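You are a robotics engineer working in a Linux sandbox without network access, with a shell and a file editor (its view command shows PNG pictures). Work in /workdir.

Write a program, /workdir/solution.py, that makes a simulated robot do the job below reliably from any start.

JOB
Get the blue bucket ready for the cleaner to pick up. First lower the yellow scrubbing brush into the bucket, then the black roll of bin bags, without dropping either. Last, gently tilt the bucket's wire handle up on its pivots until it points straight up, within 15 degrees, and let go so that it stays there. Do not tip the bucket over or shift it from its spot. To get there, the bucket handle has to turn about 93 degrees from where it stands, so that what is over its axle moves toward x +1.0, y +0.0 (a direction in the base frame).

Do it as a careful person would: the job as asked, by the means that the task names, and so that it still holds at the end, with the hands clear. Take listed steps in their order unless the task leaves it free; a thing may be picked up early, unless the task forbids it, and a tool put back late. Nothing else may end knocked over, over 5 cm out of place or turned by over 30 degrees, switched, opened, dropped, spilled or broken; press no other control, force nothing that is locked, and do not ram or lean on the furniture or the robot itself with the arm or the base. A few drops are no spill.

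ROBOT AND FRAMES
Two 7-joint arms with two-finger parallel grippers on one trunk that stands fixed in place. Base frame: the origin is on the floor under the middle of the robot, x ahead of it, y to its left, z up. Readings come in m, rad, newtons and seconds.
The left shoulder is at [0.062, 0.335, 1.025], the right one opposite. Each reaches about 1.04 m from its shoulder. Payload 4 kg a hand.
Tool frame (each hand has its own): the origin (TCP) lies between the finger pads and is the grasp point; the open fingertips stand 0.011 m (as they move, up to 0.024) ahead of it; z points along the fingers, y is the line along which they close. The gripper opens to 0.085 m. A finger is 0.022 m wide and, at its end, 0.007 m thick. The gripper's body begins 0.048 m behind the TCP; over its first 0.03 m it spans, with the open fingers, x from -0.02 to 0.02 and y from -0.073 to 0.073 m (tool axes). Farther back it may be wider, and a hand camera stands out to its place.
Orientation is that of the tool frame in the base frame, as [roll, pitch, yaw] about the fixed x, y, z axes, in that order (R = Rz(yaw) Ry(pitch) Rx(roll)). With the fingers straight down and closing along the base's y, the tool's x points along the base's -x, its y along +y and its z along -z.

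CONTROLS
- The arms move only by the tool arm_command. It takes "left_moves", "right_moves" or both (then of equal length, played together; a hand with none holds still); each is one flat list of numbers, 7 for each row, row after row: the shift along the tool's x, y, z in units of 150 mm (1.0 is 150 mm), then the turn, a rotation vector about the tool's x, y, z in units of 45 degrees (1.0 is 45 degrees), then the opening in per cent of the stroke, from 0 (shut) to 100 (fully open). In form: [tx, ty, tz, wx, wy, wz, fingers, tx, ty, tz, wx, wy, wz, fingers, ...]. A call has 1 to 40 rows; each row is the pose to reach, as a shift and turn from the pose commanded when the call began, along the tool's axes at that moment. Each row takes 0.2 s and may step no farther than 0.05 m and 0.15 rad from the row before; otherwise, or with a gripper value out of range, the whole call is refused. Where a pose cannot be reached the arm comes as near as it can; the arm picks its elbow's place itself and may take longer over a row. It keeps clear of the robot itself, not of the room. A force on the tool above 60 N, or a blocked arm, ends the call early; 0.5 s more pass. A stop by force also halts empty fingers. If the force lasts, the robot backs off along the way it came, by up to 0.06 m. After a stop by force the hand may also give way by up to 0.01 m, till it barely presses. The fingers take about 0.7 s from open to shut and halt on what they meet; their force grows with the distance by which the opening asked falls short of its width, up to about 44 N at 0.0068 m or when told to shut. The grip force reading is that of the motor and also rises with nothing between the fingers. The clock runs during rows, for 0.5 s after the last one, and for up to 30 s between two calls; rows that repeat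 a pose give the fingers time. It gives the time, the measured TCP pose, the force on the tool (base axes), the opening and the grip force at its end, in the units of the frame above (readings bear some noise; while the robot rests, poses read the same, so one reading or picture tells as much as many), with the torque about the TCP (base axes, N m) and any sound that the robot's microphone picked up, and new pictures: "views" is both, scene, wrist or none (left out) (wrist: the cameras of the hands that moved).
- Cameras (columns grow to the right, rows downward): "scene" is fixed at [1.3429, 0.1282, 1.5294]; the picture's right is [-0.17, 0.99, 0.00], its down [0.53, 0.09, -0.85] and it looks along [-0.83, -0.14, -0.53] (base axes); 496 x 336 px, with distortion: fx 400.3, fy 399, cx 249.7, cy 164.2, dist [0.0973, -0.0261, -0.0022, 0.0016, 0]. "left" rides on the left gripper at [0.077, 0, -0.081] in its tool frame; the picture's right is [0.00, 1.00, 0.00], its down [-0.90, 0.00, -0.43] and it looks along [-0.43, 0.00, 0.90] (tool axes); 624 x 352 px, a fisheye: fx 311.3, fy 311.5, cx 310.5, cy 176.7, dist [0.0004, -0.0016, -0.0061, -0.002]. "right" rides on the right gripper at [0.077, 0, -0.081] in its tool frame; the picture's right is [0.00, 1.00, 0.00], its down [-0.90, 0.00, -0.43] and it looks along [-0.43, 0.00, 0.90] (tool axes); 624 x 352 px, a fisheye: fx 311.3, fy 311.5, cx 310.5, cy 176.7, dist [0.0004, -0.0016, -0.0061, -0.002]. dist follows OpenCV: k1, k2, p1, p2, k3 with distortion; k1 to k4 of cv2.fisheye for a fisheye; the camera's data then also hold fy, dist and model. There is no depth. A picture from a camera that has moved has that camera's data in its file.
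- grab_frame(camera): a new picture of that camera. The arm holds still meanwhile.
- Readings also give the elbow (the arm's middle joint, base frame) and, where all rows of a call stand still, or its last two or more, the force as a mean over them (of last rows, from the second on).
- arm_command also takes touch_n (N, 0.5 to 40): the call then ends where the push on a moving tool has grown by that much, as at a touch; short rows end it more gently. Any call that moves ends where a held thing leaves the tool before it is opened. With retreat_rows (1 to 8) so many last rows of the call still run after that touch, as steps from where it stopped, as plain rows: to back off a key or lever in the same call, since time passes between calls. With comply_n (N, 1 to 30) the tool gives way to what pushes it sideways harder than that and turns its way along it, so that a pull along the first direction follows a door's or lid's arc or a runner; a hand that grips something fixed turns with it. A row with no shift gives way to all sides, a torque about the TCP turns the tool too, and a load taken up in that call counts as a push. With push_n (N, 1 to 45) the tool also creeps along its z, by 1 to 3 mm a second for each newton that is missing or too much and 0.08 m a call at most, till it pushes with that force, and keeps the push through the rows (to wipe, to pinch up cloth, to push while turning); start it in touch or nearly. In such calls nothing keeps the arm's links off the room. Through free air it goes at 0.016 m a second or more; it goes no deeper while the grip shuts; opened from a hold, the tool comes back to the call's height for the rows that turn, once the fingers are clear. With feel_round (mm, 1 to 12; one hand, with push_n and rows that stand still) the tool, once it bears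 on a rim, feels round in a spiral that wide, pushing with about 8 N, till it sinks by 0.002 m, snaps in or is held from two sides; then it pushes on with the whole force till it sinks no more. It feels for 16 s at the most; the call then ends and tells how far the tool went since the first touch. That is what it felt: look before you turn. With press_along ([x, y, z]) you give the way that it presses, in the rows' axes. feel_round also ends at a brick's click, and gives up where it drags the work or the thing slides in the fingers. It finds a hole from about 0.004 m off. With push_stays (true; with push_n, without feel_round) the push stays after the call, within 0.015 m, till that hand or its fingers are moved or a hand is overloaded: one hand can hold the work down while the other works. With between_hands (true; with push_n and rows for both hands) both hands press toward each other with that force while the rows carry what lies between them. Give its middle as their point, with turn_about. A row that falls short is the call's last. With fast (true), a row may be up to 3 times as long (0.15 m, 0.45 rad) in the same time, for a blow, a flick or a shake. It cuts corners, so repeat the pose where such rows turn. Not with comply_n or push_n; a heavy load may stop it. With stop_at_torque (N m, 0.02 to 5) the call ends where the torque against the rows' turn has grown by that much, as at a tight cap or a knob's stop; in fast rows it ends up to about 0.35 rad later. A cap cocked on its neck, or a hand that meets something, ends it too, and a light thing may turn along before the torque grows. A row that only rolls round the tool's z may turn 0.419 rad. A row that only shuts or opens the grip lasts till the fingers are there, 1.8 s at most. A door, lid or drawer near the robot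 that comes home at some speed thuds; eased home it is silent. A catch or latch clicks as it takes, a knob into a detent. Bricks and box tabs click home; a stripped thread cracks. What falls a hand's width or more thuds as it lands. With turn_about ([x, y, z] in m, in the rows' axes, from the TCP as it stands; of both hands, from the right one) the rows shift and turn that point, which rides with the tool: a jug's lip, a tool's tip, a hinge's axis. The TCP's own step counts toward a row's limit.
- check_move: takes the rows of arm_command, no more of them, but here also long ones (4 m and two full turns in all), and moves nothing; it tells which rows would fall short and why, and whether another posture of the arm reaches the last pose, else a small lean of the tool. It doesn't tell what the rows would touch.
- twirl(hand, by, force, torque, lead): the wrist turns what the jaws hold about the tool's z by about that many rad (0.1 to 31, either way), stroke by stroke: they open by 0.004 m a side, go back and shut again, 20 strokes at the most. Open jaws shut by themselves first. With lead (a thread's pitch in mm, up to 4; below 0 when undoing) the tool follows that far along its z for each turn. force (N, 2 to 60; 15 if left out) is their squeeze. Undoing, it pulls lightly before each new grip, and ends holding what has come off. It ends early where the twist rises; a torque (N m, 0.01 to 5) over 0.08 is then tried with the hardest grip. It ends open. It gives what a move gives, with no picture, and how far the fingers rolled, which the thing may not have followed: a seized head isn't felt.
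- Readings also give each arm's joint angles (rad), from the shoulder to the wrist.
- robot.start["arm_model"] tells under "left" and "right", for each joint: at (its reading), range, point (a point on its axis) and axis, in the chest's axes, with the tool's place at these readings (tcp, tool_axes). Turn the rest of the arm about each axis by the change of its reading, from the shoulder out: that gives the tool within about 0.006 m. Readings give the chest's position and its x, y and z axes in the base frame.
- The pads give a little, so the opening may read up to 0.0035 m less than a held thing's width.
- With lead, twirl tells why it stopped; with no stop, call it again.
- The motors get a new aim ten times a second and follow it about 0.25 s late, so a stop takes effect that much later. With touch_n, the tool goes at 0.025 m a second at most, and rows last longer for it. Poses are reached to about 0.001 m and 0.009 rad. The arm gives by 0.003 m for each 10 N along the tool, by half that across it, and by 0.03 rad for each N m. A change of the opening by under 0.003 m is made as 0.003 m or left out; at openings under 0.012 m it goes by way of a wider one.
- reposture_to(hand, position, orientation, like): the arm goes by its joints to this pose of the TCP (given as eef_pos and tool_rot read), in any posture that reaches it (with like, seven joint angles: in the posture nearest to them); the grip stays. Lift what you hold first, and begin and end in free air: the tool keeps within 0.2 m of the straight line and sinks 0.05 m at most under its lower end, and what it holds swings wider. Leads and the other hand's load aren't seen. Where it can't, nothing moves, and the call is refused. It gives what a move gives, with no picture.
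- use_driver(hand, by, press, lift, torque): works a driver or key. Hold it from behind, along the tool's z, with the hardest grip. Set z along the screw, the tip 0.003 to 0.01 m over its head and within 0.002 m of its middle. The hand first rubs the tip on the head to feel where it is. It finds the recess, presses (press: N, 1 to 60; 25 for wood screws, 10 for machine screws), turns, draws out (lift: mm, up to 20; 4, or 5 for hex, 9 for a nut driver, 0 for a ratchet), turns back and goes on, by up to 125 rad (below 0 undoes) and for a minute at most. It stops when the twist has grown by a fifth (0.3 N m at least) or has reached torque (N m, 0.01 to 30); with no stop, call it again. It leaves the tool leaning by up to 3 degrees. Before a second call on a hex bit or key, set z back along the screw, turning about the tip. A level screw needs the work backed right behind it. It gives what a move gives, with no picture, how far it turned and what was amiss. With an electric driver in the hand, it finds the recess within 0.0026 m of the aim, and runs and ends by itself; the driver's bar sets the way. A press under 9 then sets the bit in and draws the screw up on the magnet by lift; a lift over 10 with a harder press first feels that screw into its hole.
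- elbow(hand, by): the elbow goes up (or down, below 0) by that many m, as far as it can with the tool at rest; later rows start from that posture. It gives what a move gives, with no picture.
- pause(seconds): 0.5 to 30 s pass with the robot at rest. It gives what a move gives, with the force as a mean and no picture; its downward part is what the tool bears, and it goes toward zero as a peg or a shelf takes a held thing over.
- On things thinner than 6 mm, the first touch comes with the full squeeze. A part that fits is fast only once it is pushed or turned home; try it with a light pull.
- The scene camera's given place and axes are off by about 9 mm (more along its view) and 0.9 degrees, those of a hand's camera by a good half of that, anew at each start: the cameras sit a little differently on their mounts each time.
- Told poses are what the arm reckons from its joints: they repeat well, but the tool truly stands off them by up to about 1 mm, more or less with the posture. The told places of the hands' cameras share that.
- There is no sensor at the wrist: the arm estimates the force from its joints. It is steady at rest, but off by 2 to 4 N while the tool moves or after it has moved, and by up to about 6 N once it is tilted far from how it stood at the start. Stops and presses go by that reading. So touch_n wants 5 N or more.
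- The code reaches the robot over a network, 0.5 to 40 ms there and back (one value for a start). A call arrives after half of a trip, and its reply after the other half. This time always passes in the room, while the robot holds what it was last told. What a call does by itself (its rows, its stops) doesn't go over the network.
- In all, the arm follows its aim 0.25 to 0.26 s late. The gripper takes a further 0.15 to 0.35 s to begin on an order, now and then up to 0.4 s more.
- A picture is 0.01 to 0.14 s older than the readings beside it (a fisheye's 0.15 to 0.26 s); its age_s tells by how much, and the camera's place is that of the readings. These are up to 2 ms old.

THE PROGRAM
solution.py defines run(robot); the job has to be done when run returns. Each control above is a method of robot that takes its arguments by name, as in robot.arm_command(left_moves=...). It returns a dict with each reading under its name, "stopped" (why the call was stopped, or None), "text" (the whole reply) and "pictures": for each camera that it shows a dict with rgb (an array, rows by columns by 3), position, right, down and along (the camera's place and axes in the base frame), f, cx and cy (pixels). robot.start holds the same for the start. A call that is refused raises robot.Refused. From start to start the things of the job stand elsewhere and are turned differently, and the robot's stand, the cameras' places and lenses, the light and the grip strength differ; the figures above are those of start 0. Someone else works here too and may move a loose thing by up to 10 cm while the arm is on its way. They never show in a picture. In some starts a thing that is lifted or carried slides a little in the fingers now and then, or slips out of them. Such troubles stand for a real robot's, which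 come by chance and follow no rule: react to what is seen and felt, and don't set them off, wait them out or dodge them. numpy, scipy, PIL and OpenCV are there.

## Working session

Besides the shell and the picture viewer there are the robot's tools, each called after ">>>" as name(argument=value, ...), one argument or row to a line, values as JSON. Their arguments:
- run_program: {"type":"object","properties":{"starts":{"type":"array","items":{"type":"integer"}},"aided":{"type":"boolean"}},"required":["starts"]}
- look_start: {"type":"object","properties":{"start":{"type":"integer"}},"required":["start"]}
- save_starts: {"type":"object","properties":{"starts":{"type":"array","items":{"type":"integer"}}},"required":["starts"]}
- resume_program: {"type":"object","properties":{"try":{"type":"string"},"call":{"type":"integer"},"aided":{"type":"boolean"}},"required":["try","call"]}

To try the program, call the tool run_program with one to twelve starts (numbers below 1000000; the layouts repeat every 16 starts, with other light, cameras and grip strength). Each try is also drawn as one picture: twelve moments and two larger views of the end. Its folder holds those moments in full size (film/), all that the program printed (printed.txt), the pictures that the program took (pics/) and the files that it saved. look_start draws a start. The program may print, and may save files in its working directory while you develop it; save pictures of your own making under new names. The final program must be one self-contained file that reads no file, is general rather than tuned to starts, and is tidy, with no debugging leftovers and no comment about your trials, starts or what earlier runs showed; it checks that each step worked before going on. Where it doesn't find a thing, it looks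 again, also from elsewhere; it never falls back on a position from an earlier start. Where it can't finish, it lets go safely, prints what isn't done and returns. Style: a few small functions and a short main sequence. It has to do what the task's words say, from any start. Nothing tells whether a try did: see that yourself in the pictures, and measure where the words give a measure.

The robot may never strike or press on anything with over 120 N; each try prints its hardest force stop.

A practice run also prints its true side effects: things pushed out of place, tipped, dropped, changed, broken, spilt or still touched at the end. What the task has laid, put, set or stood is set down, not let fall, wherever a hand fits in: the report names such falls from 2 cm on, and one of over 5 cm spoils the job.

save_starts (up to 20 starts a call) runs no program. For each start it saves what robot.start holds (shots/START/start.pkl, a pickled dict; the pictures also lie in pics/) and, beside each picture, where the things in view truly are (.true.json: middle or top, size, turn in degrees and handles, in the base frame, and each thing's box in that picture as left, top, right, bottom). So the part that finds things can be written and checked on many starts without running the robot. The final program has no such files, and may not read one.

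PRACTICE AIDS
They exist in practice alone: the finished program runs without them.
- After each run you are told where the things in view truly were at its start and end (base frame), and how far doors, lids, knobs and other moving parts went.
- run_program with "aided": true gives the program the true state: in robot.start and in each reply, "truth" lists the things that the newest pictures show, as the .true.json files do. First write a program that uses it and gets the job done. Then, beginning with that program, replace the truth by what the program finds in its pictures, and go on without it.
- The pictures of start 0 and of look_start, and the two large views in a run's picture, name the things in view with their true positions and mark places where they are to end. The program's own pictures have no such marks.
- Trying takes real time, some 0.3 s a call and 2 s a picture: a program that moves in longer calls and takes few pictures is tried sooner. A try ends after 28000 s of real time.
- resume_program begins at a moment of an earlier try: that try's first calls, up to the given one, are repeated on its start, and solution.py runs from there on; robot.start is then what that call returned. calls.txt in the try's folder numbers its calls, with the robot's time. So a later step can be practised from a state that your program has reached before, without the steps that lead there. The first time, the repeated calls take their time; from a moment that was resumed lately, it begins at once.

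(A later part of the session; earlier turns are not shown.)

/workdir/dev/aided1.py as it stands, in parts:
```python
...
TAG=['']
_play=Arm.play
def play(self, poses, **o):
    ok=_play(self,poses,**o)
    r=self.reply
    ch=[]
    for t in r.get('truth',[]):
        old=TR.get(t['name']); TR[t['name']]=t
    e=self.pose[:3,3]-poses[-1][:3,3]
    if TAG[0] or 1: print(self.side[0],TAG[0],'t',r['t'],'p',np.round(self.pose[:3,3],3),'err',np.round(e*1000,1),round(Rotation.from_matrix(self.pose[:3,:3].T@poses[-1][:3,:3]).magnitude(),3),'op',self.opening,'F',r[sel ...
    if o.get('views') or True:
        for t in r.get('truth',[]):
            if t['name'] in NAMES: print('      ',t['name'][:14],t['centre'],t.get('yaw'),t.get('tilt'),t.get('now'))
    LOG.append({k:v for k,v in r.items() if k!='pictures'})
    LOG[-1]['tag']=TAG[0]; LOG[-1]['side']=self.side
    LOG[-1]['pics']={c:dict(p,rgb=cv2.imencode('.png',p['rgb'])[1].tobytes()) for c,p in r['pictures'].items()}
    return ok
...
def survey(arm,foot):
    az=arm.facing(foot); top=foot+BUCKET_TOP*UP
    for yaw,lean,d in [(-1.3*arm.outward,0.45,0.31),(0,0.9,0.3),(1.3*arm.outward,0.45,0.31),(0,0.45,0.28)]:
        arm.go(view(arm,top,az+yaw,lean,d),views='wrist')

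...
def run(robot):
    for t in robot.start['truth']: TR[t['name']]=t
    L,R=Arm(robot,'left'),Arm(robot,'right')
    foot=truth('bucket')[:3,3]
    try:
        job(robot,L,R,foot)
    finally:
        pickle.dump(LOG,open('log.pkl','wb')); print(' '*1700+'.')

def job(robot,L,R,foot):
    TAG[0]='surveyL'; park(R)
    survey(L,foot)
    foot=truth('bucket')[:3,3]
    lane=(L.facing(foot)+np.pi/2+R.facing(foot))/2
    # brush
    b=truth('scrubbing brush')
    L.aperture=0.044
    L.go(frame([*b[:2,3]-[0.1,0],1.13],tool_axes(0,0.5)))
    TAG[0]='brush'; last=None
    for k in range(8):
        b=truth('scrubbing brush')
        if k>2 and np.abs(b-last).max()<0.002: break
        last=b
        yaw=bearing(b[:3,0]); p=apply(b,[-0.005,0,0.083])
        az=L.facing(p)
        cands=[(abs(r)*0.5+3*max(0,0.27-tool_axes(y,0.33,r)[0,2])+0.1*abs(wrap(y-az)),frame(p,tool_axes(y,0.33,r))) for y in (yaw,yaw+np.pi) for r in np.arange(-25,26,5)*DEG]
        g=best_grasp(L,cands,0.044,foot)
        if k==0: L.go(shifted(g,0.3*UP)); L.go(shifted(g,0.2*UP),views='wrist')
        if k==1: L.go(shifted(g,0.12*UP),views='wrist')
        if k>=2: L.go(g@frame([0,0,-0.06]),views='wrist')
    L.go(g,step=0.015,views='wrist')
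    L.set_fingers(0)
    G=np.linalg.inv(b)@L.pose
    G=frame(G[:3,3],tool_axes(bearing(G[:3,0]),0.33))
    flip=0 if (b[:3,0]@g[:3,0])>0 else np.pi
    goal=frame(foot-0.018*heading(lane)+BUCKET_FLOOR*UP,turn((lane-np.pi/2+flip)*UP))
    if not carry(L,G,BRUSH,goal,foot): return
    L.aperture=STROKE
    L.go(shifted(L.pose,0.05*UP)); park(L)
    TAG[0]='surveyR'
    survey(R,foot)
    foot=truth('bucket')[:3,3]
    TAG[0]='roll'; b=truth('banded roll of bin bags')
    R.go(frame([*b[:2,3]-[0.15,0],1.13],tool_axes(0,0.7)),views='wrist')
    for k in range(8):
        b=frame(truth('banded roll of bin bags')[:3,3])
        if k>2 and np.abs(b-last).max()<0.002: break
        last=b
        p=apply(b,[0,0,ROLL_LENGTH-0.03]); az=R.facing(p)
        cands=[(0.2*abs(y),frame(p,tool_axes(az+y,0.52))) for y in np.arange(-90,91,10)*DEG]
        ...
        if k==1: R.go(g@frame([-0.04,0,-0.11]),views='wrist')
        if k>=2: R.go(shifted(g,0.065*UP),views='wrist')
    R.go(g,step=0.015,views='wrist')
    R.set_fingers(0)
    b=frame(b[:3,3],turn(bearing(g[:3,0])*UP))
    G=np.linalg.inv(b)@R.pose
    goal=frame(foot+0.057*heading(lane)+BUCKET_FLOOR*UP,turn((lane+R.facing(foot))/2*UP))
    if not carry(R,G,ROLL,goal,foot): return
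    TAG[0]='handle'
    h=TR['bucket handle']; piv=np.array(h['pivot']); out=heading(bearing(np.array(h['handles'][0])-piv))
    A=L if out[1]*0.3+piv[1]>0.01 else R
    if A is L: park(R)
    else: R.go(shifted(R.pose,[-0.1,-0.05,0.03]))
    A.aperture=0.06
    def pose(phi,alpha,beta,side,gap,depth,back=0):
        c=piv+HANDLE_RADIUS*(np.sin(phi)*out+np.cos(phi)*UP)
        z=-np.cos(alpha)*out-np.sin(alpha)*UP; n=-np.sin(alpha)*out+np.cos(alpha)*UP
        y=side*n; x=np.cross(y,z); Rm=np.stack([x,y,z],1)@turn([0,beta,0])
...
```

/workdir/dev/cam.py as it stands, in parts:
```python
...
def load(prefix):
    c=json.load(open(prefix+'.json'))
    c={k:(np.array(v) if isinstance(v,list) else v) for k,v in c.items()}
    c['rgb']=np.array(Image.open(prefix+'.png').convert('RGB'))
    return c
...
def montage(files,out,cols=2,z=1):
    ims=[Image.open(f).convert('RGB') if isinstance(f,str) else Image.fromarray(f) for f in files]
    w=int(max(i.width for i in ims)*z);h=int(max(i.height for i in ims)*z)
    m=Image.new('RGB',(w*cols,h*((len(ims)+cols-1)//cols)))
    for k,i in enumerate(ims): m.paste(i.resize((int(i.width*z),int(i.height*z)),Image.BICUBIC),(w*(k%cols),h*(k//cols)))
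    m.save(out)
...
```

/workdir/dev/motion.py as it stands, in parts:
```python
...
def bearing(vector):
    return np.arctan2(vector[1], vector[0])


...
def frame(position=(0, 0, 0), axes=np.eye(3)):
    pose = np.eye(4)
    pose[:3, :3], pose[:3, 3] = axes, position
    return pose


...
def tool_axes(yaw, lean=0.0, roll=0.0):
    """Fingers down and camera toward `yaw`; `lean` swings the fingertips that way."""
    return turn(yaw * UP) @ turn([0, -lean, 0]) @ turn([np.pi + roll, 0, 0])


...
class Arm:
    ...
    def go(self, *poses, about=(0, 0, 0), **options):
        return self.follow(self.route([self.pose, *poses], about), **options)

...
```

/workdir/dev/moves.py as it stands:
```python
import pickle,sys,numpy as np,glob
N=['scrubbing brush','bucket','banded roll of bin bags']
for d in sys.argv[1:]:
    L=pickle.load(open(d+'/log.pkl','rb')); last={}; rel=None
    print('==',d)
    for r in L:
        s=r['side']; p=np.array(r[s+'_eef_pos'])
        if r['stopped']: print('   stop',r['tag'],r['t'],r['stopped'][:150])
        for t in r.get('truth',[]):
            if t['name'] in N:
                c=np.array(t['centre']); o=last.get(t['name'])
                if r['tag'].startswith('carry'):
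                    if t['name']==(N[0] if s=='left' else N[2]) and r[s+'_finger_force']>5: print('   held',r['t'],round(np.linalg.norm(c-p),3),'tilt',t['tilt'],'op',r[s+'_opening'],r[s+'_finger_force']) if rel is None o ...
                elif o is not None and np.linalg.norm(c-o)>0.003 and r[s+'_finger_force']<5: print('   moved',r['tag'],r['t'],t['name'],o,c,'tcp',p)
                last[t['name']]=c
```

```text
       banded roll of [0.739, 0.072, 0.819] -69.0 0 None
       bucket handle [0.7, 0.029, 1.098] None None -0.4
l handle t 148.7 p [0.393 0.485 1.195] err [-0.1  0.2  0.3] 0.005 op 0.0605 F [0.6, 0.9, -0.7] q [0.5, -0.14, 0.92, 1.51, -0.01, 1.45, 0.43]  []
       scrubbing brus [0.689, 0.018, 0.766] -43.0 0 None
       bucket [0.7, 0.03, 0.852] 174.0 0 None
       banded roll of [0.739, 0.072, 0.819] -69.0 0 None
       bucket handle [0.7, 0.029, 1.098] None None -0.4
                                                                                                                                                                                                                                                                                                                                                                                                                                                                                                                                                                                                                                                                                                                                                                                                                                                                                                                                                                                                                                                                                                                                                                                                                                                                                                                                                                                                                                                                                                                                                                 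                                                                                                                                                                                                   .

start 12: the program ran to its end; ended at 141 s after 47 calls; force stops 0; side effects: none; picture: runs/006_start12/film.png
truly, at the start (base frame, m): scrubbing brush middle [0.617, 0.28, 0.762], turned -27.0 degrees; bucket middle [0.627, -0.149, 0.852], turned 0.0 degrees; banded roll of bin bags middle [0.692, -0.381, 0.815], turned -178.0 degrees; bucket handle middle [0.626, -0.282, 0.958], turned to 93.0 degrees (shut 93.0, open -93.0)
truly, at the end (base frame, m): scrubbing brush middle [0.612, -0.159, 0.766], turned -57.0 degrees; bucket middle [0.627, -0.149, 0.852], turned 0.0 degrees; banded roll of bin bags middle [0.674, -0.117, 0.819], turned 142.0 degrees; bucket handle middle [0.627, -0.147, 1.098], turned to -0.9 degrees (shut 93.0, open -93.0)
truly, parts that move: bucket handle turns from 93 (shut) to -93 (open) degrees: 93 at the start, -0.9 to 93 on the way, -0.9 at the end; stamp drawer slides from 0 (shut) to 380 (open) mm: 0 at the start, 0 to 0 on the way, 0 at the end; label drawer slides from 0 (shut) to 380 (open) mm: 0 at the start, 0 to 0 on the way, 0 at the end; punnet drawer slides from 0 (shut) to 380 (open) mm: 0 at the start, 0 to 0 on the way, 0 at the end; tare key slides from 0 (shut) to 2 (open) mm: -0 at the start, -0 to -0 on the way, -0 at the end; scale power key slides from 0 (shut) to 2 (open) mm: -0 at the start, -0 to -0 on the way, -0 at the end; emergency stop slides from 0 (shut) to 7 (open) mm: 0 at the start, 0 to 0 on the way, 0 at the end
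     bucket handle [0.627, -0.147, 1.098] None None -0.9
r handle t 134.5 p [ 0.628 -0.185  1.206] err [ 0.8 -1.2  1.1] 0.002 op 0.0595 F [1.1, 1.7, 0.1] q [0.0, 0.81, -0.18, 0.2, -0.34, 2.06, -0.3]  []
       scrubbing brus [0.612, -0.159, 0.766] -57.0 0 None
       bucket [0.627, -0.149, 0.852] 0.0 0 None
       banded roll of [0.674, -0.117, 0.819] 142.0 0 None
       bucket handle [0.627, -0.147, 1.098] None None -0.9
r handle t 141.3 p [ 0.394 -0.477  1.196] err [-1.6  0.9  1.2] 0.005 op 0.0595 F [0.3, 2.0, 1.5] q [-0.49, -0.06, 0.06, 1.48, -0.15, 1.47, 0.54]  []
       scrubbing brus [0.612, -0.159, 0.766] -57.0 0 None
       bucket [0.627, -0.149, 0.852] 0.0 0 None
       banded roll of [0.674, -0.117, 0.819] 142.0 0 None
       bucket handle [0.627, -0.147, 1.098] None None -0.9
                                                                                                                                                                                                                                                                                                                                                                                                                                                                                                                                                                                                                                                                                                                                                                                                                                                                                                                                                                                                                                                                                                                                                                                                                                                                                                                                                                                                                                                                                                                                                                                                                                                                  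                                                                                                  .

start 13: the program ran to its end; ended at 144 s after 49 calls; force stops 0; side effects: none; picture: runs/006_start13/film.png
truly, at the start (base frame, m): scrubbing brush middle [0.735, 0.211, 0.762], turned -53.0 degrees; bucket middle [0.74, -0.083, 0.852], turned -90.0 degrees; banded roll of bin bags middle [0.728, -0.465, 0.815], turned 140.0 degrees; bucket handle middle [0.607, -0.084, 0.958], turned to 93.0 degrees (shut 93.0, open -93.0)
truly, at the end (base frame, m): scrubbing brush middle [0.725, -0.095, 0.766], turned -50.0 degrees; bucket middle [0.74, -0.083, 0.852], turned -90.0 degrees; banded roll of bin bags middle [0.784, -0.046, 0.819], turned -179.0 degrees; bucket handle middle [0.741, -0.083, 1.098], turned to -0.1 degrees (shut 93.0, open -93.0)
truly, parts that move: bucket handle turns from 93 (shut) to -93 (open) degrees: 93 at the start, -0.1 to 93 on the way, -0.1 at the end; stamp drawer slides from 0 (shut) to 380 (open) mm: 0 at the start, 0 to 0 on the way, 0 at the end; punnet drawer slides from 0 (shut) to 380 (open) mm: 0 at the start, 0 to 0 on the way, 0 at the end; tare key slides from 0 (shut) to 2 (open) mm: -0 at the start, -0 to -0 on the way, -0 at the end; scale power key slides from 0 (shut) to 2 (open) mm: -0 at the start, -0 to -0 on the way, -0 at the end; cloth drawer slides from 0 (shut) to 380 (open) mm: 0 at the start, 0 to 0 on the way, 0 at the end; emergency stop slides from 0 (shut) to 7 (open) mm: 0 at the start, 0 to 0 on the way, 0 at the end; inspection light switch turns from 0 (shut) to 90 (open) degrees: 0 at the start, 0 to 0 on the way, 0 at the end
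    bucket handle [0.741, -0.083, 1.098] None None -0.1
r handle t 135.8 p [ 0.706 -0.083  1.206] err [0.2 0.2 0.7] 0.003 op 0.0599 F [3.3, 0.7, 3.9] q [0.52, 0.86, 1.28, 0.11, 2.11, -1.84, -1.87]  []
       scrubbing brus [0.725, -0.095, 0.766] -50.0 0 None
       bucket [0.74, -0.083, 0.852] -90.0 0 None
       banded roll of [0.784, -0.046, 0.819] -179.0 0 None
       bucket handle [0.741, -0.083, 1.098] None None -0.1
r handle t 144.2 p [ 0.394 -0.48   1.194] err [-0.9  0.4 -0.7] 0.007 op 0.0599 F [0.6, 1.8, 0.0] q [0.98, 0.36, 2.12, 1.52, 2.56, -1.67, -2.1]  []
       scrubbing brus [0.725, -0.095, 0.766] -50.0 0 None
       bucket [0.74, -0.083, 0.852] -90.0 0 None
       banded roll of [0.784, -0.046, 0.819] -179.0 0 None
       bucket handle [0.741, -0.083, 1.098] None None -0.1
                                                                                                                                                                                                                                                                                                                                                                                                                                                                                                                                                                                                                                                                                                                                                                                                                                                                                                                                                                                                                                                                                                                                                                                                                                                                                                                                                                                                                                                                                                                                                                                                                                                                  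                                                                                                  .

start 14: the program ran to its end; ended at 146 s after 47 calls; force stops 0; side effects: none; picture: runs/006_start14/film.png
truly, at the start (base frame, m): scrubbing brush middle [0.625, 0.355, 0.762], turned 147.0 degrees; bucket middle [0.695, 0.081, 0.852], turned -85.0 degrees; banded roll of bin bags middle [0.746, -0.305, 0.815], turned 131.0 degrees; bucket handle middle [0.563, 0.068, 0.958], turned to 93.0 degrees (shut 93.0, open -93.0)
truly, at the end (base frame, m): scrubbing brush middle [0.683, 0.067, 0.766], turned 141.0 degrees; bucket middle [0.695, 0.081, 0.852], turned -84.0 degrees; banded roll of bin bags middle [0.732, 0.125, 0.819], turned 171.0 degrees; bucket handle middle [0.696, 0.081, 1.098], turned to -0.5 degrees (shut 93.0, open -93.0)
truly, parts that move: bucket handle turns from 93 (shut) to -93 (open) degrees: 93 at the start, -0.5 to 93 on the way, -0.5 at the end; stamp drawer slides from 0 (shut) to 380 (open) mm: 0 at the start, 0 to 0 on the way, 0 at the end; punnet drawer slides from 0 (shut) to 380 (open) mm: 0 at the start, 0 to 0 on the way, 0 at the end; tare key slides from 0 (shut) to 2 (open) mm: -0 at the start, -0 to -0 on the way, -0 at the end; scale power key slides from 0 (shut) to 2 (open) mm: -0 at the start, -0 to -0 on the way, -0 at the end; inspection light switch turns from 0 (shut) to 90 (open) degrees: 0 at the start, 0 to 0 on the way, 0 at the end; emergency stop slides from 0 (shut) to 7 (open) mm: 0 at the start, 0 to 0 on the way, 0 at the end; count reset button slides from 0 (shut) to 3 (open) mm: -0 at the start, -0 to -0 on the way, -0 at the end
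1.0 0 None
       bucket handle [0.696, 0.081, 1.098] None None -0.5
l handle t 137.9 p [0.661 0.078 1.205] err [ 0.3  0.6 -0.2] 0.005 op 0.06 F [1.0, -1.2, 0.2] q [0.4, 0.66, -0.36, 0.52, 0.51, 1.64, 0.95]  []
       scrubbing brus [0.683, 0.067, 0.766] 141.0 0 None
       bucket [0.695, 0.081, 0.852] -84.0 0 None
       banded roll of [0.732, 0.125, 0.819] 171.0 0 None
       bucket handle [0.696, 0.081, 1.098] None None -0.5
l handle t 146.2 p [0.392 0.484 1.195] err [-1.7  0.  -0.2] 0.005 op 0.06 F [0.9, -1.2, 1.5] q [-0.45, -0.07, 0.12, 1.49, -0.16, 1.46, 0.56]  []
       scrubbing brus [0.683, 0.067, 0.766] 141.0 0 None
       bucket [0.695, 0.081, 0.852] -84.0 0 None
       banded roll of [0.732, 0.125, 0.819] 171.0 0 None
       bucket handle [0.696, 0.081, 1.098] None None -0.5
                                                                                                                                                                                                                                                                                                                                                                                                                                                                                                                                                                                                                                                                                                                                                                                                                                                                                                                                                                                                                                                                                                                                                                                                                                                                                                                                                                                                                                                                                                                                                                                                                                                                  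                                                                                                  .

start 15: the program ran to its end; ended at 146 s after 47 calls; force stops 0; side effects: none; picture: runs/006_start15/film.png
truly, at the start (base frame, m): scrubbing brush middle [0.741, 0.452, 0.762], turned -28.0 degrees; bucket middle [0.77, 0.0, 0.852], turned -90.0 degrees; banded roll of bin bags middle [0.643, -0.427, 0.815], turned 158.0 degrees; bucket handle middle [0.637, 0.0, 0.958], turned to 93.0 degrees (shut 93.0, open -93.0)
truly, at the end (base frame, m): scrubbing brush middle [0.758, -0.012, 0.766], turned -45.0 degrees; bucket middle [0.77, 0.0, 0.852], turned -90.0 degrees; banded roll of bin bags middle [0.811, 0.04, 0.819], turned -157.0 degrees; bucket handle middle [0.773, 0.0, 1.098], turned to -1.2 degrees (shut 93.0, open -93.0)
truly, parts that move: bucket handle turns from 93 (shut) to -93 (open) degrees: 93 at the start, -1.2 to 93 on the way, -1.2 at the end; print button slides from 0 (shut) to 3 (open) mm: -0 at the start, -0 to -0 on the way, -0 at the end; stamp drawer slides from 0 (shut) to 380 (open) mm: 0 at the start, 0 to 0 on the way, 0 at the end; label drawer slides from 0 (shut) to 380 (open) mm: 0 at the start, 0 to 0 on the way, 0 at the end; punnet drawer slides from 0 (shut) to 380 (open) mm: 0 at the start, 0 to 0 on the way, 0 at the end; emergency stop slides from 0 (shut) to 7 (open) mm: 0 at the start, 0 to 0 on the way, 0 at the end; inspection light switch turns from 0 (shut) to 90 (open) degrees: 0 at the start, 0 to 0 on the way, 0 at the end; tare key slides from 0 (shut) to 2 (open) mm: -0 at the start, -0 to -0 on the way, -0 at the end
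57.0 0 None
       bucket handle [0.773, 0.0, 1.098] None None -1.2
r handle t 136.7 p [ 0.72  -0.004  1.198] err [ 0.3 -0.6  0.9] 0.007 op 0.06 F [-0.4, 0.5, -1.0] q [0.43, 0.67, -0.25, 0.62, 0.32, 1.26, 1.05]  []
       scrubbing brus [0.758, -0.012, 0.766] -45.0 0 None
       bucket [0.77, 0.0, 0.852] -90.0 0 None
       banded roll of [0.811, 0.04, 0.819] -157.0 0 None
       bucket handle [0.773, 0.0, 1.098] None None -1.2
r handle t 145.6 p [ 0.392 -0.485  1.196] err [-1.  -0.5  1.1] 0.002 op 0.06 F [-0.9, -0.4, 0.1] q [-0.33, -0.07, 0.22, 1.48, -0.14, 1.47, 0.55]  []
       scrubbing brus [0.758, -0.012, 0.766] -45.0 0 None
       bucket [0.77, 0.0, 0.852] -90.0 0 None
       banded roll of [0.811, 0.04, 0.819] -157.0 0 None
       bucket handle [0.773, 0.0, 1.098] None None -1.2
                                                                                                                                                                                                                                                                                                                                                                                                                                                                                                                                                                                                                                                                                                                                                                                                                                                                                                                                                                                                                                                                                                                                                                                                                                                                                                                                                                                                                                                                                                                                                                                                                                                                  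                                                                                                  .
```

```bash
cd /workdir; python3 dev/moves.py runs/006_* | grep -v 'as much as was asked' | cut -c1-150; grep -c 'out of reach' runs/006_*/printed.txt; grep -h 'out of reach' runs/006_*/printed.txt | cut -c1-300; grep -h clear runs/006_*/printed.txt | sort | head -8 | tr '\n' ' '; grep -h 'low by' runs/006_*/printed.txt | tr '\n' ' '; grep -h '^r handle' runs/006_start13/printed.txt | cut -c1-170
```

```text
== runs/006_start10
   moved brush 38.2 scrubbing brush [0.759 0.483 0.762] [0.744 0.54  0.762] tcp [0.7419 0.4635 0.8579]
   moved brush 39.5 scrubbing brush [0.744 0.54  0.762] [0.738 0.561 0.762] tcp [0.7265 0.5204 0.8596]
   held 45.8 0.041 tilt 0 op 0.0265 21.7
   held 102.5 0.065 tilt 0 op 0.0515 21.7
== runs/006_start11
   moved brush 31.2 scrubbing brush [0.737 0.45  0.762] [0.776 0.508 0.762] tcp [0.717  0.4333 0.8595]
   held 38.2 0.042 tilt 0 op 0.0265 33.7
   held 93.8 0.065 tilt 0 op 0.052 33.3
== runs/006_start12
   held 35.6 0.042 tilt 0 op 0.0255 39.7
   held 92.0 0.065 tilt 0 op 0.0512 39.1
== runs/006_start13
   moved brush 30.5 scrubbing brush [0.735 0.211 0.762] [0.706 0.159 0.762] tcp [0.7163 0.2277 0.8596]
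   moved brush 31.8 scrubbing brush [0.706 0.159 0.762] [0.703 0.153 0.762] tcp [0.6883 0.1765 0.8601]
   held 38.2 0.041 tilt 0 op 0.0259 27.6
   held 92.2 0.065 tilt 0 op 0.0516 27.3
== runs/006_start14
   held 35.7 0.042 tilt 0 op 0.026 41.6
   held 89.8 0.066 tilt 0 op 0.052 40.7
== runs/006_start15
   held 36.1 0.042 tilt 0 op 0.0256 30.8
   held 92.6 0.066 tilt 0 op 0.0516 30.4
== runs/006_start4
   held 44.2 0.041 tilt 0 op 0.0269 42.1
   held 99.9 0.065 tilt 0 op 0.052 41.1
== runs/006_start6
   held 35.5 0.042 tilt 0 op 0.0265 40.5
   held 90.5 0.066 tilt 0 op 0.0517 40.3
== runs/006_start7
   held 36.4 0.042 tilt 0 op 0.0269 25.7
   held 90.4 0.065 tilt 0 op 0.0522 26.1
== runs/006_start8
   held 37.2 0.041 tilt 0 op 0.0264 30.9
   held 93.0 0.066 tilt 0 op 0.0516 30.3
runs/006_start10/printed.txt:0
runs/006_start11/printed.txt:0
runs/006_start12/printed.txt:0
runs/006_start13/printed.txt:0
runs/006_start14/printed.txt:0
runs/006_start15/printed.txt:0
runs/006_start4/printed.txt:0
runs/006_start6/printed.txt:0
runs/006_start7/printed.txt:0
runs/006_start8/printed.txt:0
clear 0.002 clear 0.012 clear 0.012 clear 0.012 clear 0.012 clear 0.012 clear 0.012 clear 0.012 low by [0.0007 0.0005 0.0039] low by [ 0.001  -0.0004 -0.0004] low by [ 0.0014 -0.0002  0.0015] low by [0.0009 0.0008 0.0001] low by [ 0.0004 -0.0005 -0.0003] low by [ 0.0007  0.     -0.0002] low by [ 0.0001 -0.0006  0.0017] low by [ 0.0002 -0.      0.    ] low by [ 0.0009 -0.0009  0.    ] low by [0.0004 0.0001 0.0001] low by [ 0.0004  0.0006 -0.0002] low by [ 0.0003 -0.0001 -0.0003] low by [0.0007 0.0004 0.0042] low by [ 0.0005 -0.0004 -0.0004] low by [-0.0002  0.0009  0.0034] low by [ 0.001  -0.0002  0.0003] low by [-0.0002 -0.0002  0.0043] low by [0.0001 0.0008 0.0001] low by [-0.0001 -0.0003  0.0036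] low by [ 0.0003  0.001  -0.0001] r handle t 113.6 p [ 0.648 -0.124  1.226] err [-0.7  0.   0.4] 0.001 op 0.0699 F [3.5, -1.6, 1.5] q [0.71, 0.43, 0.82, 0.98, -0.57, 1.34, 0.49]  []
r handle t 118.3 p [ 0.529 -0.084  1.021] err [-0.2  0.2  0.5] 0.002 op 0.0599 F [5.8, 2.9, 3.7] q [1.7, 0.44, 1.15, 2.15, 1.41, 0.2, -0.5]  []
r handle t 121.0 p [ 0.594 -0.084  0.974] err [-0.6  0.3 -0.4] 0.003 op 0.0599 F [5.4, 1.4, 2.4] q [1.57, 0.87, 1.4, 2.07, 1.23, -0.32, -0.48]  []
r handle t 125.3 p [ 0.617 -0.084  1.048] err [0.1 0.  0.5] 0.006 op 0.0599 F [5.2, 0.9, 2.6] q [1.51, 0.79, 1.55, 1.78, 2.09, -0.63, -1.22]  []
r handle t 132.5 p [ 0.759 -0.083  1.118] err [ 0.5 -0.4 -2. ] 0.004 op 0.0599 F [2.5, 0.3, 2.1] q [0.61, 0.96, 1.3, 0.38, 2.14, -1.61, -1.74]  []
r handle t 135.8 p [ 0.706 -0.083  1.206] err [0.2 0.2 0.7] 0.003 op 0.0599 F [3.3, 0.7, 3.9] q [0.52, 0.86, 1.28, 0.11, 2.11, -1.84, -1.87]  []
r handle t 144.2 p [ 0.394 -0.48   1.194] err [-0.9  0.4 -0.7] 0.007 op 0.0599 F [0.6, 1.8, 0.0] q [0.98, 0.36, 2.12, 1.52, 2.56, -1.67, -2.1]  []
```

```bash
cd /workdir; cat > dev/held.py <<'E'
import pickle,sys,numpy as np
from scipy.spatial.transform import Rotation as Rot
N={'left':'scrubbing brush','right':'banded roll of bin bags'}
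for d in sys.argv[1:]:
    L=pickle.load(open(d+'/log.pkl','rb')); out={}
    for r in L:
        s=r['side']; p=np.array(r[s+'_eef_pos']); R=Rot.from_euler('xyz',r[s+'_tool_rot']).as_matrix()
        if r[s+'_finger_force']>10:
            for t in r.get('truth',[]):
                if t['name']==N[s]: out.setdefault(s,[]).append(R.T@(np.array(t['centre'])-p))
    print(d,{s:(len(v),np.round(np.ptp(v,axis=0)*1000,1).tolist()) for s,v in out.items()})
E
python3 dev/held.py runs/005_* runs/006_*; cat > dev/data.py <<'E'
import pickle,numpy as np,cv2
def shots(d,tag=None,cam=None):
    T={}
    for r in pickle.load(open(d+'/log.pkl','rb')):
        for t in r.get('truth',[]): T[t['name']]=t
        for c,p in r.get('pics',{}).items():
            if (tag is None or r['tag']==tag) and (cam is None or c==cam):
                yield dict(p,rgb=cv2.imdecode(np.frombuffer(p['rgb'],np.uint8),1),cam=c),dict(T),r
E
cd dev; python3 - <<'E'
from cam import *; from data import *
ims=[]
for s in (4,8,12,13):
    S=list(shots(f'../runs/006_start{s}','roll'))+list(shots(f'../runs/006_start{s}','carryright'))
    ims+=[S[i][0]['rgb'] for i in (0,1,2,3,4,7)]
montage([ims[j*6+i] for i in range(6) for j in range(4)],'../pics/z.png',4,0.72)
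E
```

```text
runs/005_start1 {'left': (6, [0.6, 1.0, 0.9]), 'right': (6, [1.2, 0.8, 0.8])}
runs/005_start2 {'left': (6, [0.6, 1.0, 0.6]), 'right': (6, [0.8, 0.8, 0.7])}
runs/005_start3 {'left': (6, [1.3, 0.9, 0.6]), 'right': (6, [0.8, 0.9, 1.0])}
runs/005_start4 {'left': (3, [0.3, 0.2, 0.5])}
runs/005_start5 {'left': (6, [0.7, 0.7, 0.8]), 'right': (6, [1.0, 0.6, 0.3])}
runs/005_start9 {'left': (6, [0.9, 0.7, 0.6]), 'right': (6, [1.0, 1.7, 0.5])}
runs/006_start10 {'left': (6, [0.8, 1.0, 0.6]), 'right': (6, [0.6, 0.9, 0.7])}
runs/006_start11 {'left': (6, [1.1, 0.5, 0.9]), 'right': (6, [0.9, 0.7, 0.9])}
runs/006_start12 {'left': (6, [0.9, 1.2, 0.7]), 'right': (6, [0.6, 0.6, 0.8])}
runs/006_start13 {'left': (6, [0.6, 0.5, 0.8]), 'right': (6, [0.7, 0.8, 0.9])}
runs/006_start14 {'left': (6, [1.3, 0.7, 0.3]), 'right': (6, [0.6, 0.8, 0.7])}
runs/006_start15 {'left': (6, [0.9, 0.8, 0.6]), 'right': (6, [1.0, 0.9, 0.7])}
runs/006_start4 {'left': (6, [1.4, 1.6, 0.7]), 'right': (6, [1.0, 0.8, 0.6])}
runs/006_start6 {'left': (6, [0.8, 0.9, 0.9]), 'right': (6, [0.9, 0.8, 1.2])}
runs/006_start7 {'left': (6, [2.0, 0.7, 0.4]), 'right': (6, [0.3, 0.6, 0.6])}
runs/006_start8 {'left': (6, [1.0, 1.2, 0.8]), 'right': (6, [0.8, 1.6, 0.3])}
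```

View /workdir/pics/z.png

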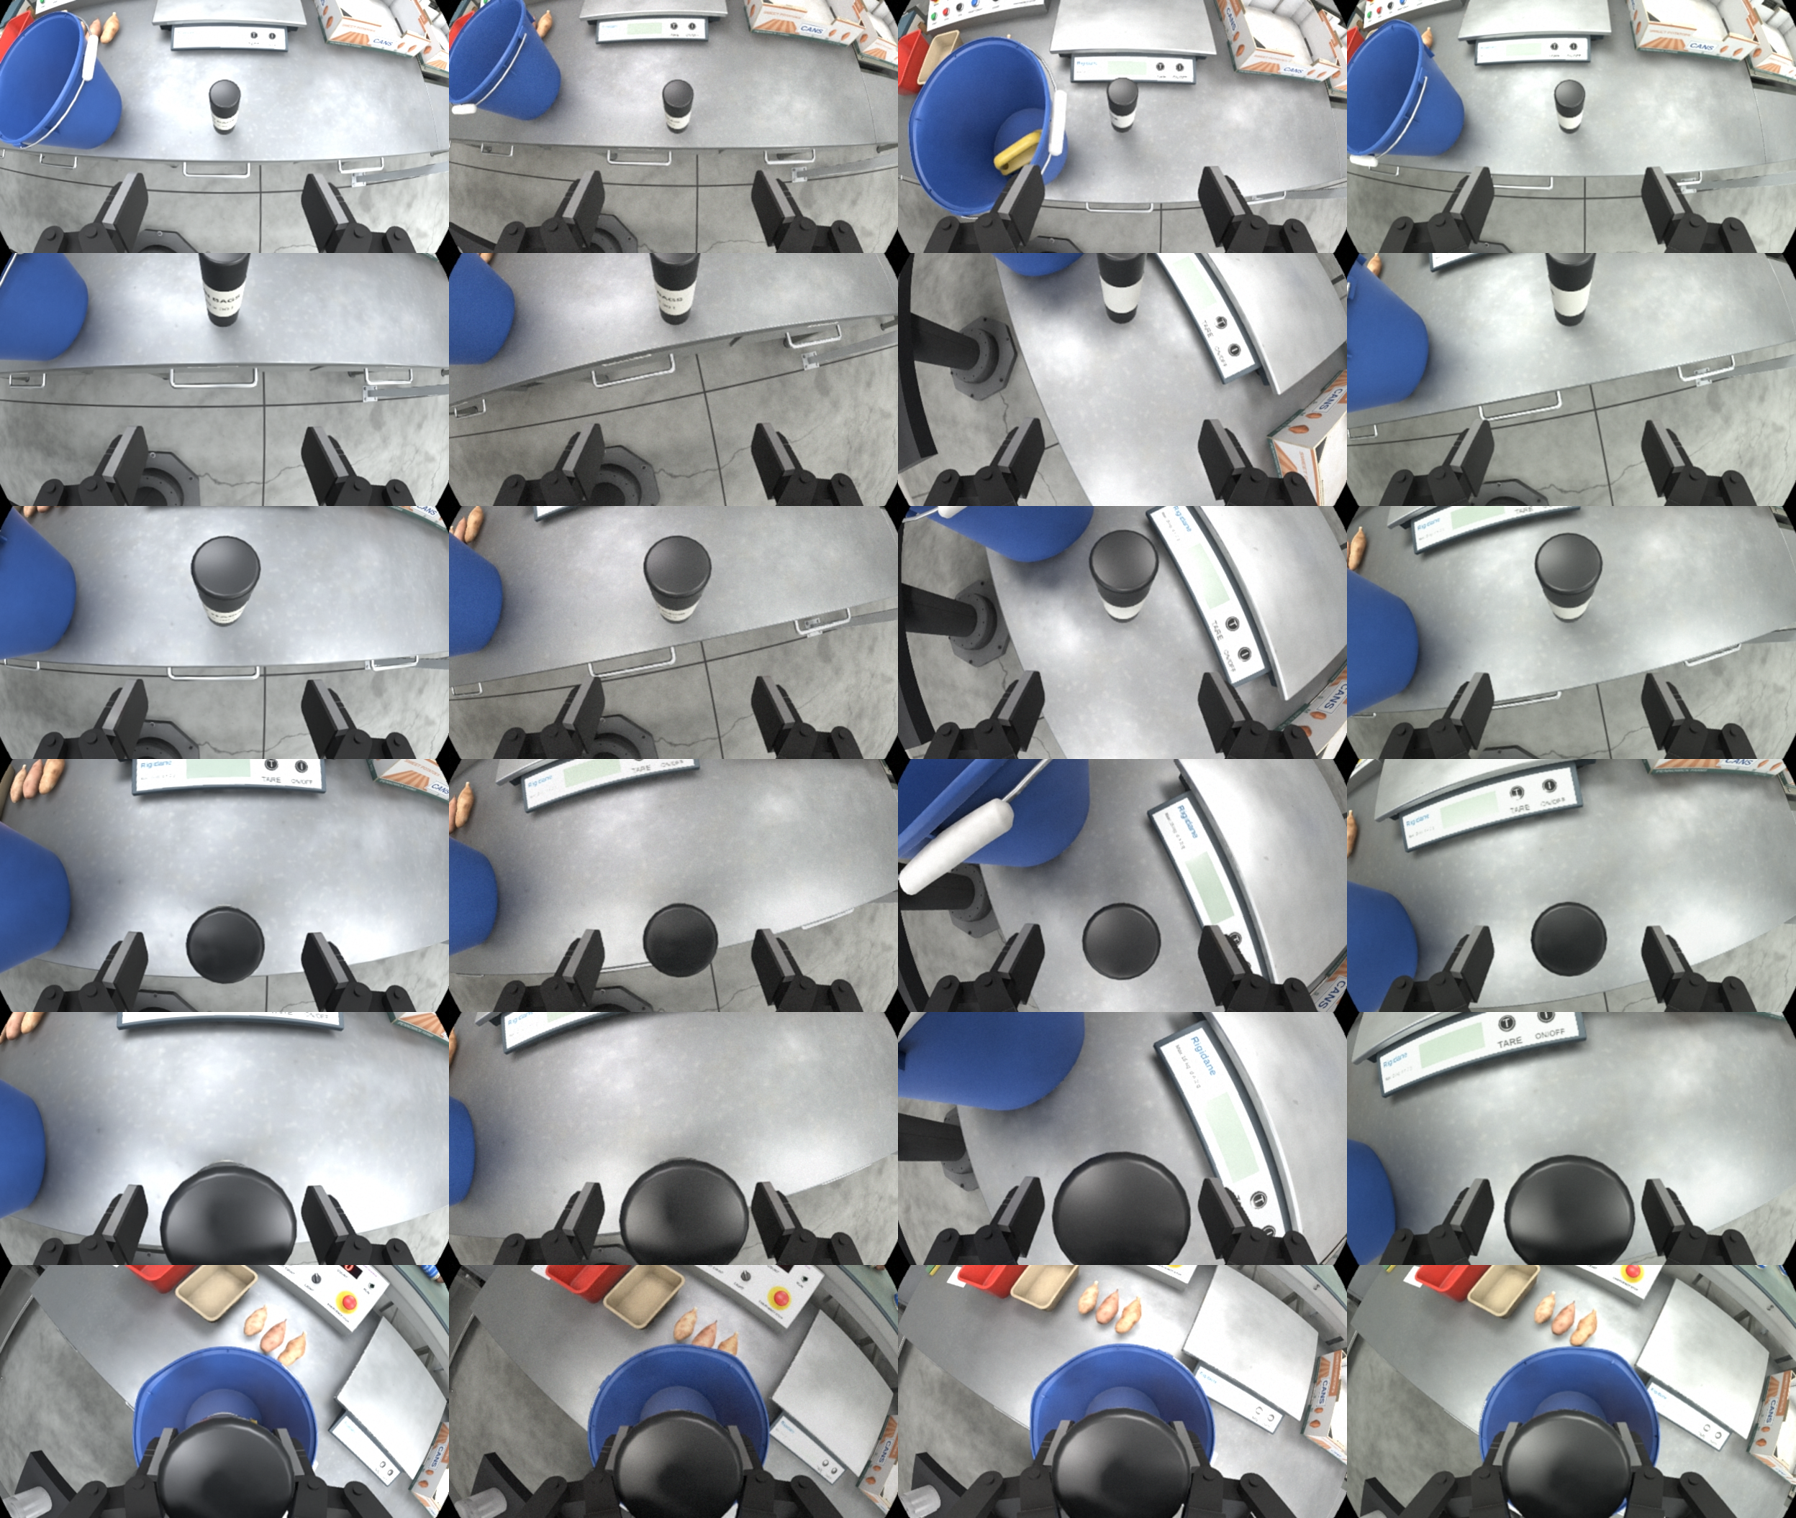

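```bash
cd /workdir; python3 - <<'E'
s=open('dev/aided1.py').read()
s=s.replace("    ok=_play(self,poses,**o)","    o.pop('views',None) if o.get('views')!='both' else 0\n    ok=_play(self,poses,**o)")
s=s.replace("    survey(L,foot)\n","    L.go(frame([0.5,0.3,1.15],tool_axes(0,0.5)))\n").replace("    survey(R,foot)\n","")
s=s.replace("    TAG[0]='handle'\n","    return\n")
s=s.replace("    G=frame(G[:3,3],tool_axes(bearing(G[:3,0]),0.33))\n","")
s=s.replace("3*max(0,0.27-tool_axes(y,0.33,r)[0,2])","3*max(0,0.12-tool_axes(y,0.33,r)[0,2])")
s=s.replace("print(' '*1700+'.')","print('\\n'*1700+'.')")
open('dev/aided2.py','w').write(s)
E
cat dev/motion.py dev/aided2.py > solution.py
```

```text
(no output)
```

>>> run_program(
  starts=[17,18,19,21,22,23,24,25,27,28,29,30],
  aided=true,
)

```text
start 17: the program ran to its end; ended at 85 s after 31 calls; force stops 0; side effects: none; picture: runs/007_start17/film.png
truly, at the start (base frame, m): scrubbing brush middle [0.603, 0.409, 0.762], turned -3.0 degrees; bucket middle [0.67, -0.05, 0.852], turned -90.0 degrees; banded roll of bin bags middle [0.69, -0.495, 0.815], turned 46.0 degrees; bucket handle middle [0.537, -0.05, 0.958], turned to 93.0 degrees (shut 93.0, open -93.0)
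truly, at the end (base frame, m): scrubbing brush middle [0.655, -0.063, 0.766], turned -48.0 degrees; bucket middle [0.67, -0.05, 0.852], turned -90.0 degrees; banded roll of bin bags middle [0.713, -0.013, 0.819], turned 95.0 degrees; bucket handle middle [0.537, -0.05, 0.958], turned to 93.0 degrees (shut 93.0, open -93.0)
truly, parts that move: bucket handle turns from 93 (shut) to -93 (open) degrees: 93 at the start, 93 to 93 on the way, 93 at the end; print button slides from 0 (shut) to 3 (open) mm: -0 at the start, -0 to -0 on the way, -0 at the end; stamp drawer slides from 0 (shut) to 380 (open) mm: 0 at the start, 0 to 0 on the way, 0 at the end; label drawer slides from 0 (shut) to 380 (open) mm: 0 at the start, 0 to 0 on the way, 0 at the end; punnet drawer slides from 0 (shut) to 380 (open) mm: 0 at the start, 0 to 0 on the way, 0 at the end; emergency stop slides from 0 (shut) to 7 (open) mm: 0 at the start, 0 to 0 on the way, 0 at the end; inspection light switch turns from 0 (shut) to 90 (open) degrees: 0 at the start, 0 to 0 on the way, 0 at the end; tare key slides from 0 (shut) to 2 (open) mm: -0 at the start, -0 to -0 on the way, -0 at the end
5, 0.958] None None 93.0
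low by [ 0.0007 -0.0006  0.0001]
r carryright t 81.9 p [ 0.713 -0.013  0.885] err [ 0.   0.  -0.1] 0.0 op 0.07 F [-0.2, -2.9, -0.1] q [0.48, 0.81, 0.12, 1.31, -0.35, 0.54, 0.43]  []
       scrubbing brus [0.655, -0.063, 0.766] -48.0 0 None
       bucket [0.67, -0.05, 0.852] -90.0 0 None
       banded roll of [0.713, -0.013, 0.819] 95.0 0 None
       bucket handle [0.537, -0.05, 0.958] None None 93.0
r carryright t 85.4 p [ 0.682 -0.039  1.195] err [-0.5 -0.3 -0.2] 0.003 op 0.07 F [-0.5, -1.8, -0.7] q [0.47, 0.58, 0.2, 0.7, -0.24, 1.35, 0.24]  []
       scrubbing brus [0.655, -0.063, 0.766] -48.0 0 None
       bucket [0.67, -0.05, 0.852] -90.0 0 None
       banded roll of [0.713, -0.013, 0.819] 95.0 0 None
       bucket handle [0.537, -0.05, 0.958] None None 93.0



























































































































































































































































































































































































































































































































































































































































































































































































































































































































































































































































































































































































































































































































































































































































































































































































































































































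








































































.

start 18: the program ran to its end; ended at 86 s after 31 calls; force stops 0; side effects: none; picture: runs/007_start18/film.png
truly, at the start (base frame, m): scrubbing brush middle [0.638, 0.387, 0.762], turned -128.0 degrees; bucket middle [0.623, -0.015, 0.852], turned 179.0 degrees; banded roll of bin bags middle [0.642, -0.448, 0.815], turned 34.0 degrees; bucket handle middle [0.625, 0.118, 0.958], turned to 93.0 degrees (shut 93.0, open -93.0)
truly, at the end (base frame, m): scrubbing brush middle [0.61, -0.027, 0.766], turned 134.0 degrees; bucket middle [0.623, -0.015, 0.852], turned 179.0 degrees; banded roll of bin bags middle [0.664, 0.024, 0.819], turned 82.0 degrees; bucket handle middle [0.625, 0.118, 0.958], turned to 93.0 degrees (shut 93.0, open -93.0)
truly, parts that move: bucket handle turns from 93 (shut) to -93 (open) degrees: 93 at the start, 93 to 93 on the way, 93 at the end; print button slides from 0 (shut) to 3 (open) mm: -0 at the start, -0 to -0 on the way, -0 at the end; stamp drawer slides from 0 (shut) to 380 (open) mm: 0 at the start, 0 to 0 on the way, 0 at the end; label drawer slides from 0 (shut) to 380 (open) mm: 0 at the start, 0 to 0 on the way, 0 at the end; punnet drawer slides from 0 (shut) to 380 (open) mm: 0 at the start, 0 to 0 on the way, 0 at the end; tare key slides from 0 (shut) to 2 (open) mm: -0 at the start, -0 to -0 on the way, -0 at the end; scale power key slides from 0 (shut) to 2 (open) mm: -0 at the start, -0 to -0 on the way, -0 at the end; inspection light switch turns from 0 (shut) to 90 (open) degrees: 0 at the start, 0 to 0 on the way, 0 at the end
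18, 0.958] None None 93.0
low by [ 0.0004 -0.0003  0.0002]
r carryright t 82.3 p [0.663 0.025 0.884] err [-1.   0.6 -0.1] 0.0 op 0.0695 F [1.4, 1.4, -0.3] q [0.48, 0.76, -0.04, 1.42, -0.1, 0.46, 0.22]  []
       scrubbing brus [0.61, -0.027, 0.766] 134.0 0 None
       bucket [0.623, -0.015, 0.852] 179.0 0 None
       banded roll of [0.664, 0.024, 0.819] 82.0 0 None
       bucket handle [0.625, 0.118, 0.958] None None 93.0
r carryright t 85.8 p [ 0.635 -0.003  1.196] err [-0.1 -0.2  0.1] 0.007 op 0.0695 F [0.4, 1.8, -0.7] q [0.47, 0.5, -0.01, 0.85, -0.07, 1.28, 0.15]  []
       scrubbing brus [0.61, -0.027, 0.766] 134.0 0 None
       bucket [0.623, -0.015, 0.852] 179.0 0 None
       banded roll of [0.664, 0.024, 0.819] 82.0 0 None
       bucket handle [0.625, 0.118, 0.958] None None 93.0


































































































































































































































































































































































































































































































































































































































































































































































































































































































































































































































































































































































































































































































































































































































































































































































































































































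

































































































.

start 19: the program ran to its end; ended at 86 s after 31 calls; force stops 0; side effects: none; picture: runs/007_start19/film.png
truly, at the start (base frame, m): scrubbing brush middle [0.731, 0.413, 0.762], turned -168.0 degrees; bucket middle [0.72, 0.05, 0.852], turned -90.0 degrees; banded roll of bin bags middle [0.689, -0.154, 0.815], turned -3.0 degrees; bucket handle middle [0.587, 0.05, 0.958], turned to 93.0 degrees (shut 93.0, open -93.0)
truly, at the end (base frame, m): scrubbing brush middle [0.708, 0.035, 0.766], turned 138.0 degrees; bucket middle [0.72, 0.05, 0.852], turned -90.0 degrees; banded roll of bin bags middle [0.757, 0.093, 0.819], turned -20.0 degrees; bucket handle middle [0.587, 0.05, 0.958], turned to 93.0 degrees (shut 93.0, open -93.0)
truly, parts that move: bucket handle turns from 93 (shut) to -93 (open) degrees: 93 at the start, 93 to 93 on the way, 93 at the end; print button slides from 0 (shut) to 3 (open) mm: -0 at the start, -0 to -0 on the way, -0 at the end; stamp drawer slides from 0 (shut) to 380 (open) mm: 0 at the start, 0 to 0 on the way, 0 at the end; start button slides from 0 (shut) to 3 (open) mm: -0 at the start, -0 to -0 on the way, -0 at the end; stop button slides from 0 (shut) to 3 (open) mm: -0 at the start, -0 to -0 on the way, -0 at the end; jog button slides from 0 (shut) to 3 (open) mm: -0 at the start, -0 to -0 on the way, -0 at the end; label drawer slides from 0 (shut) to 380 (open) mm: 0 at the start, 0 to 0 on the way, 0 at the end; punnet drawer slides from 0 (shut) to 380 (open) mm: 0 at the start, 0 to 0 on the way, 0 at the end
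andle [0.587, 0.05, 0.958] None None 93.0
low by [ 0.0002  0.0002 -0.0002]
r carryright t 82.0 p [0.758 0.093 0.884] err [-0.2 -0.1 -0.1] 0.002 op 0.07 F [2.1, 1.4, 0.2] q [0.4, 1.06, -0.34, 0.8, 0.28, 0.79, 0.05]  []
       scrubbing brus [0.708, 0.035, 0.766] 138.0 0 None
       bucket [0.72, 0.05, 0.852] -90.0 0 None
       banded roll of [0.757, 0.093, 0.819] -20.0 0 None
       bucket handle [0.587, 0.05, 0.958] None None 93.0
r carryright t 85.5 p [0.716 0.054 1.188] err [-1.5 -0.9 -6.4] 0.007 op 0.07 F [1.3, 0.1, -2.1] q [0.39, 0.77, -0.38, 0.48, 0.2, 1.3, 0.12]  []
       scrubbing brus [0.708, 0.035, 0.766] 138.0 0 None
       bucket [0.72, 0.05, 0.852] -90.0 0 None
       banded roll of [0.757, 0.093, 0.819] -20.0 0 None
       bucket handle [0.587, 0.05, 0.958] None None 93.0







































































































































































































































































































































































































































































































































































































































































































































































































































































































































































































































































































































































































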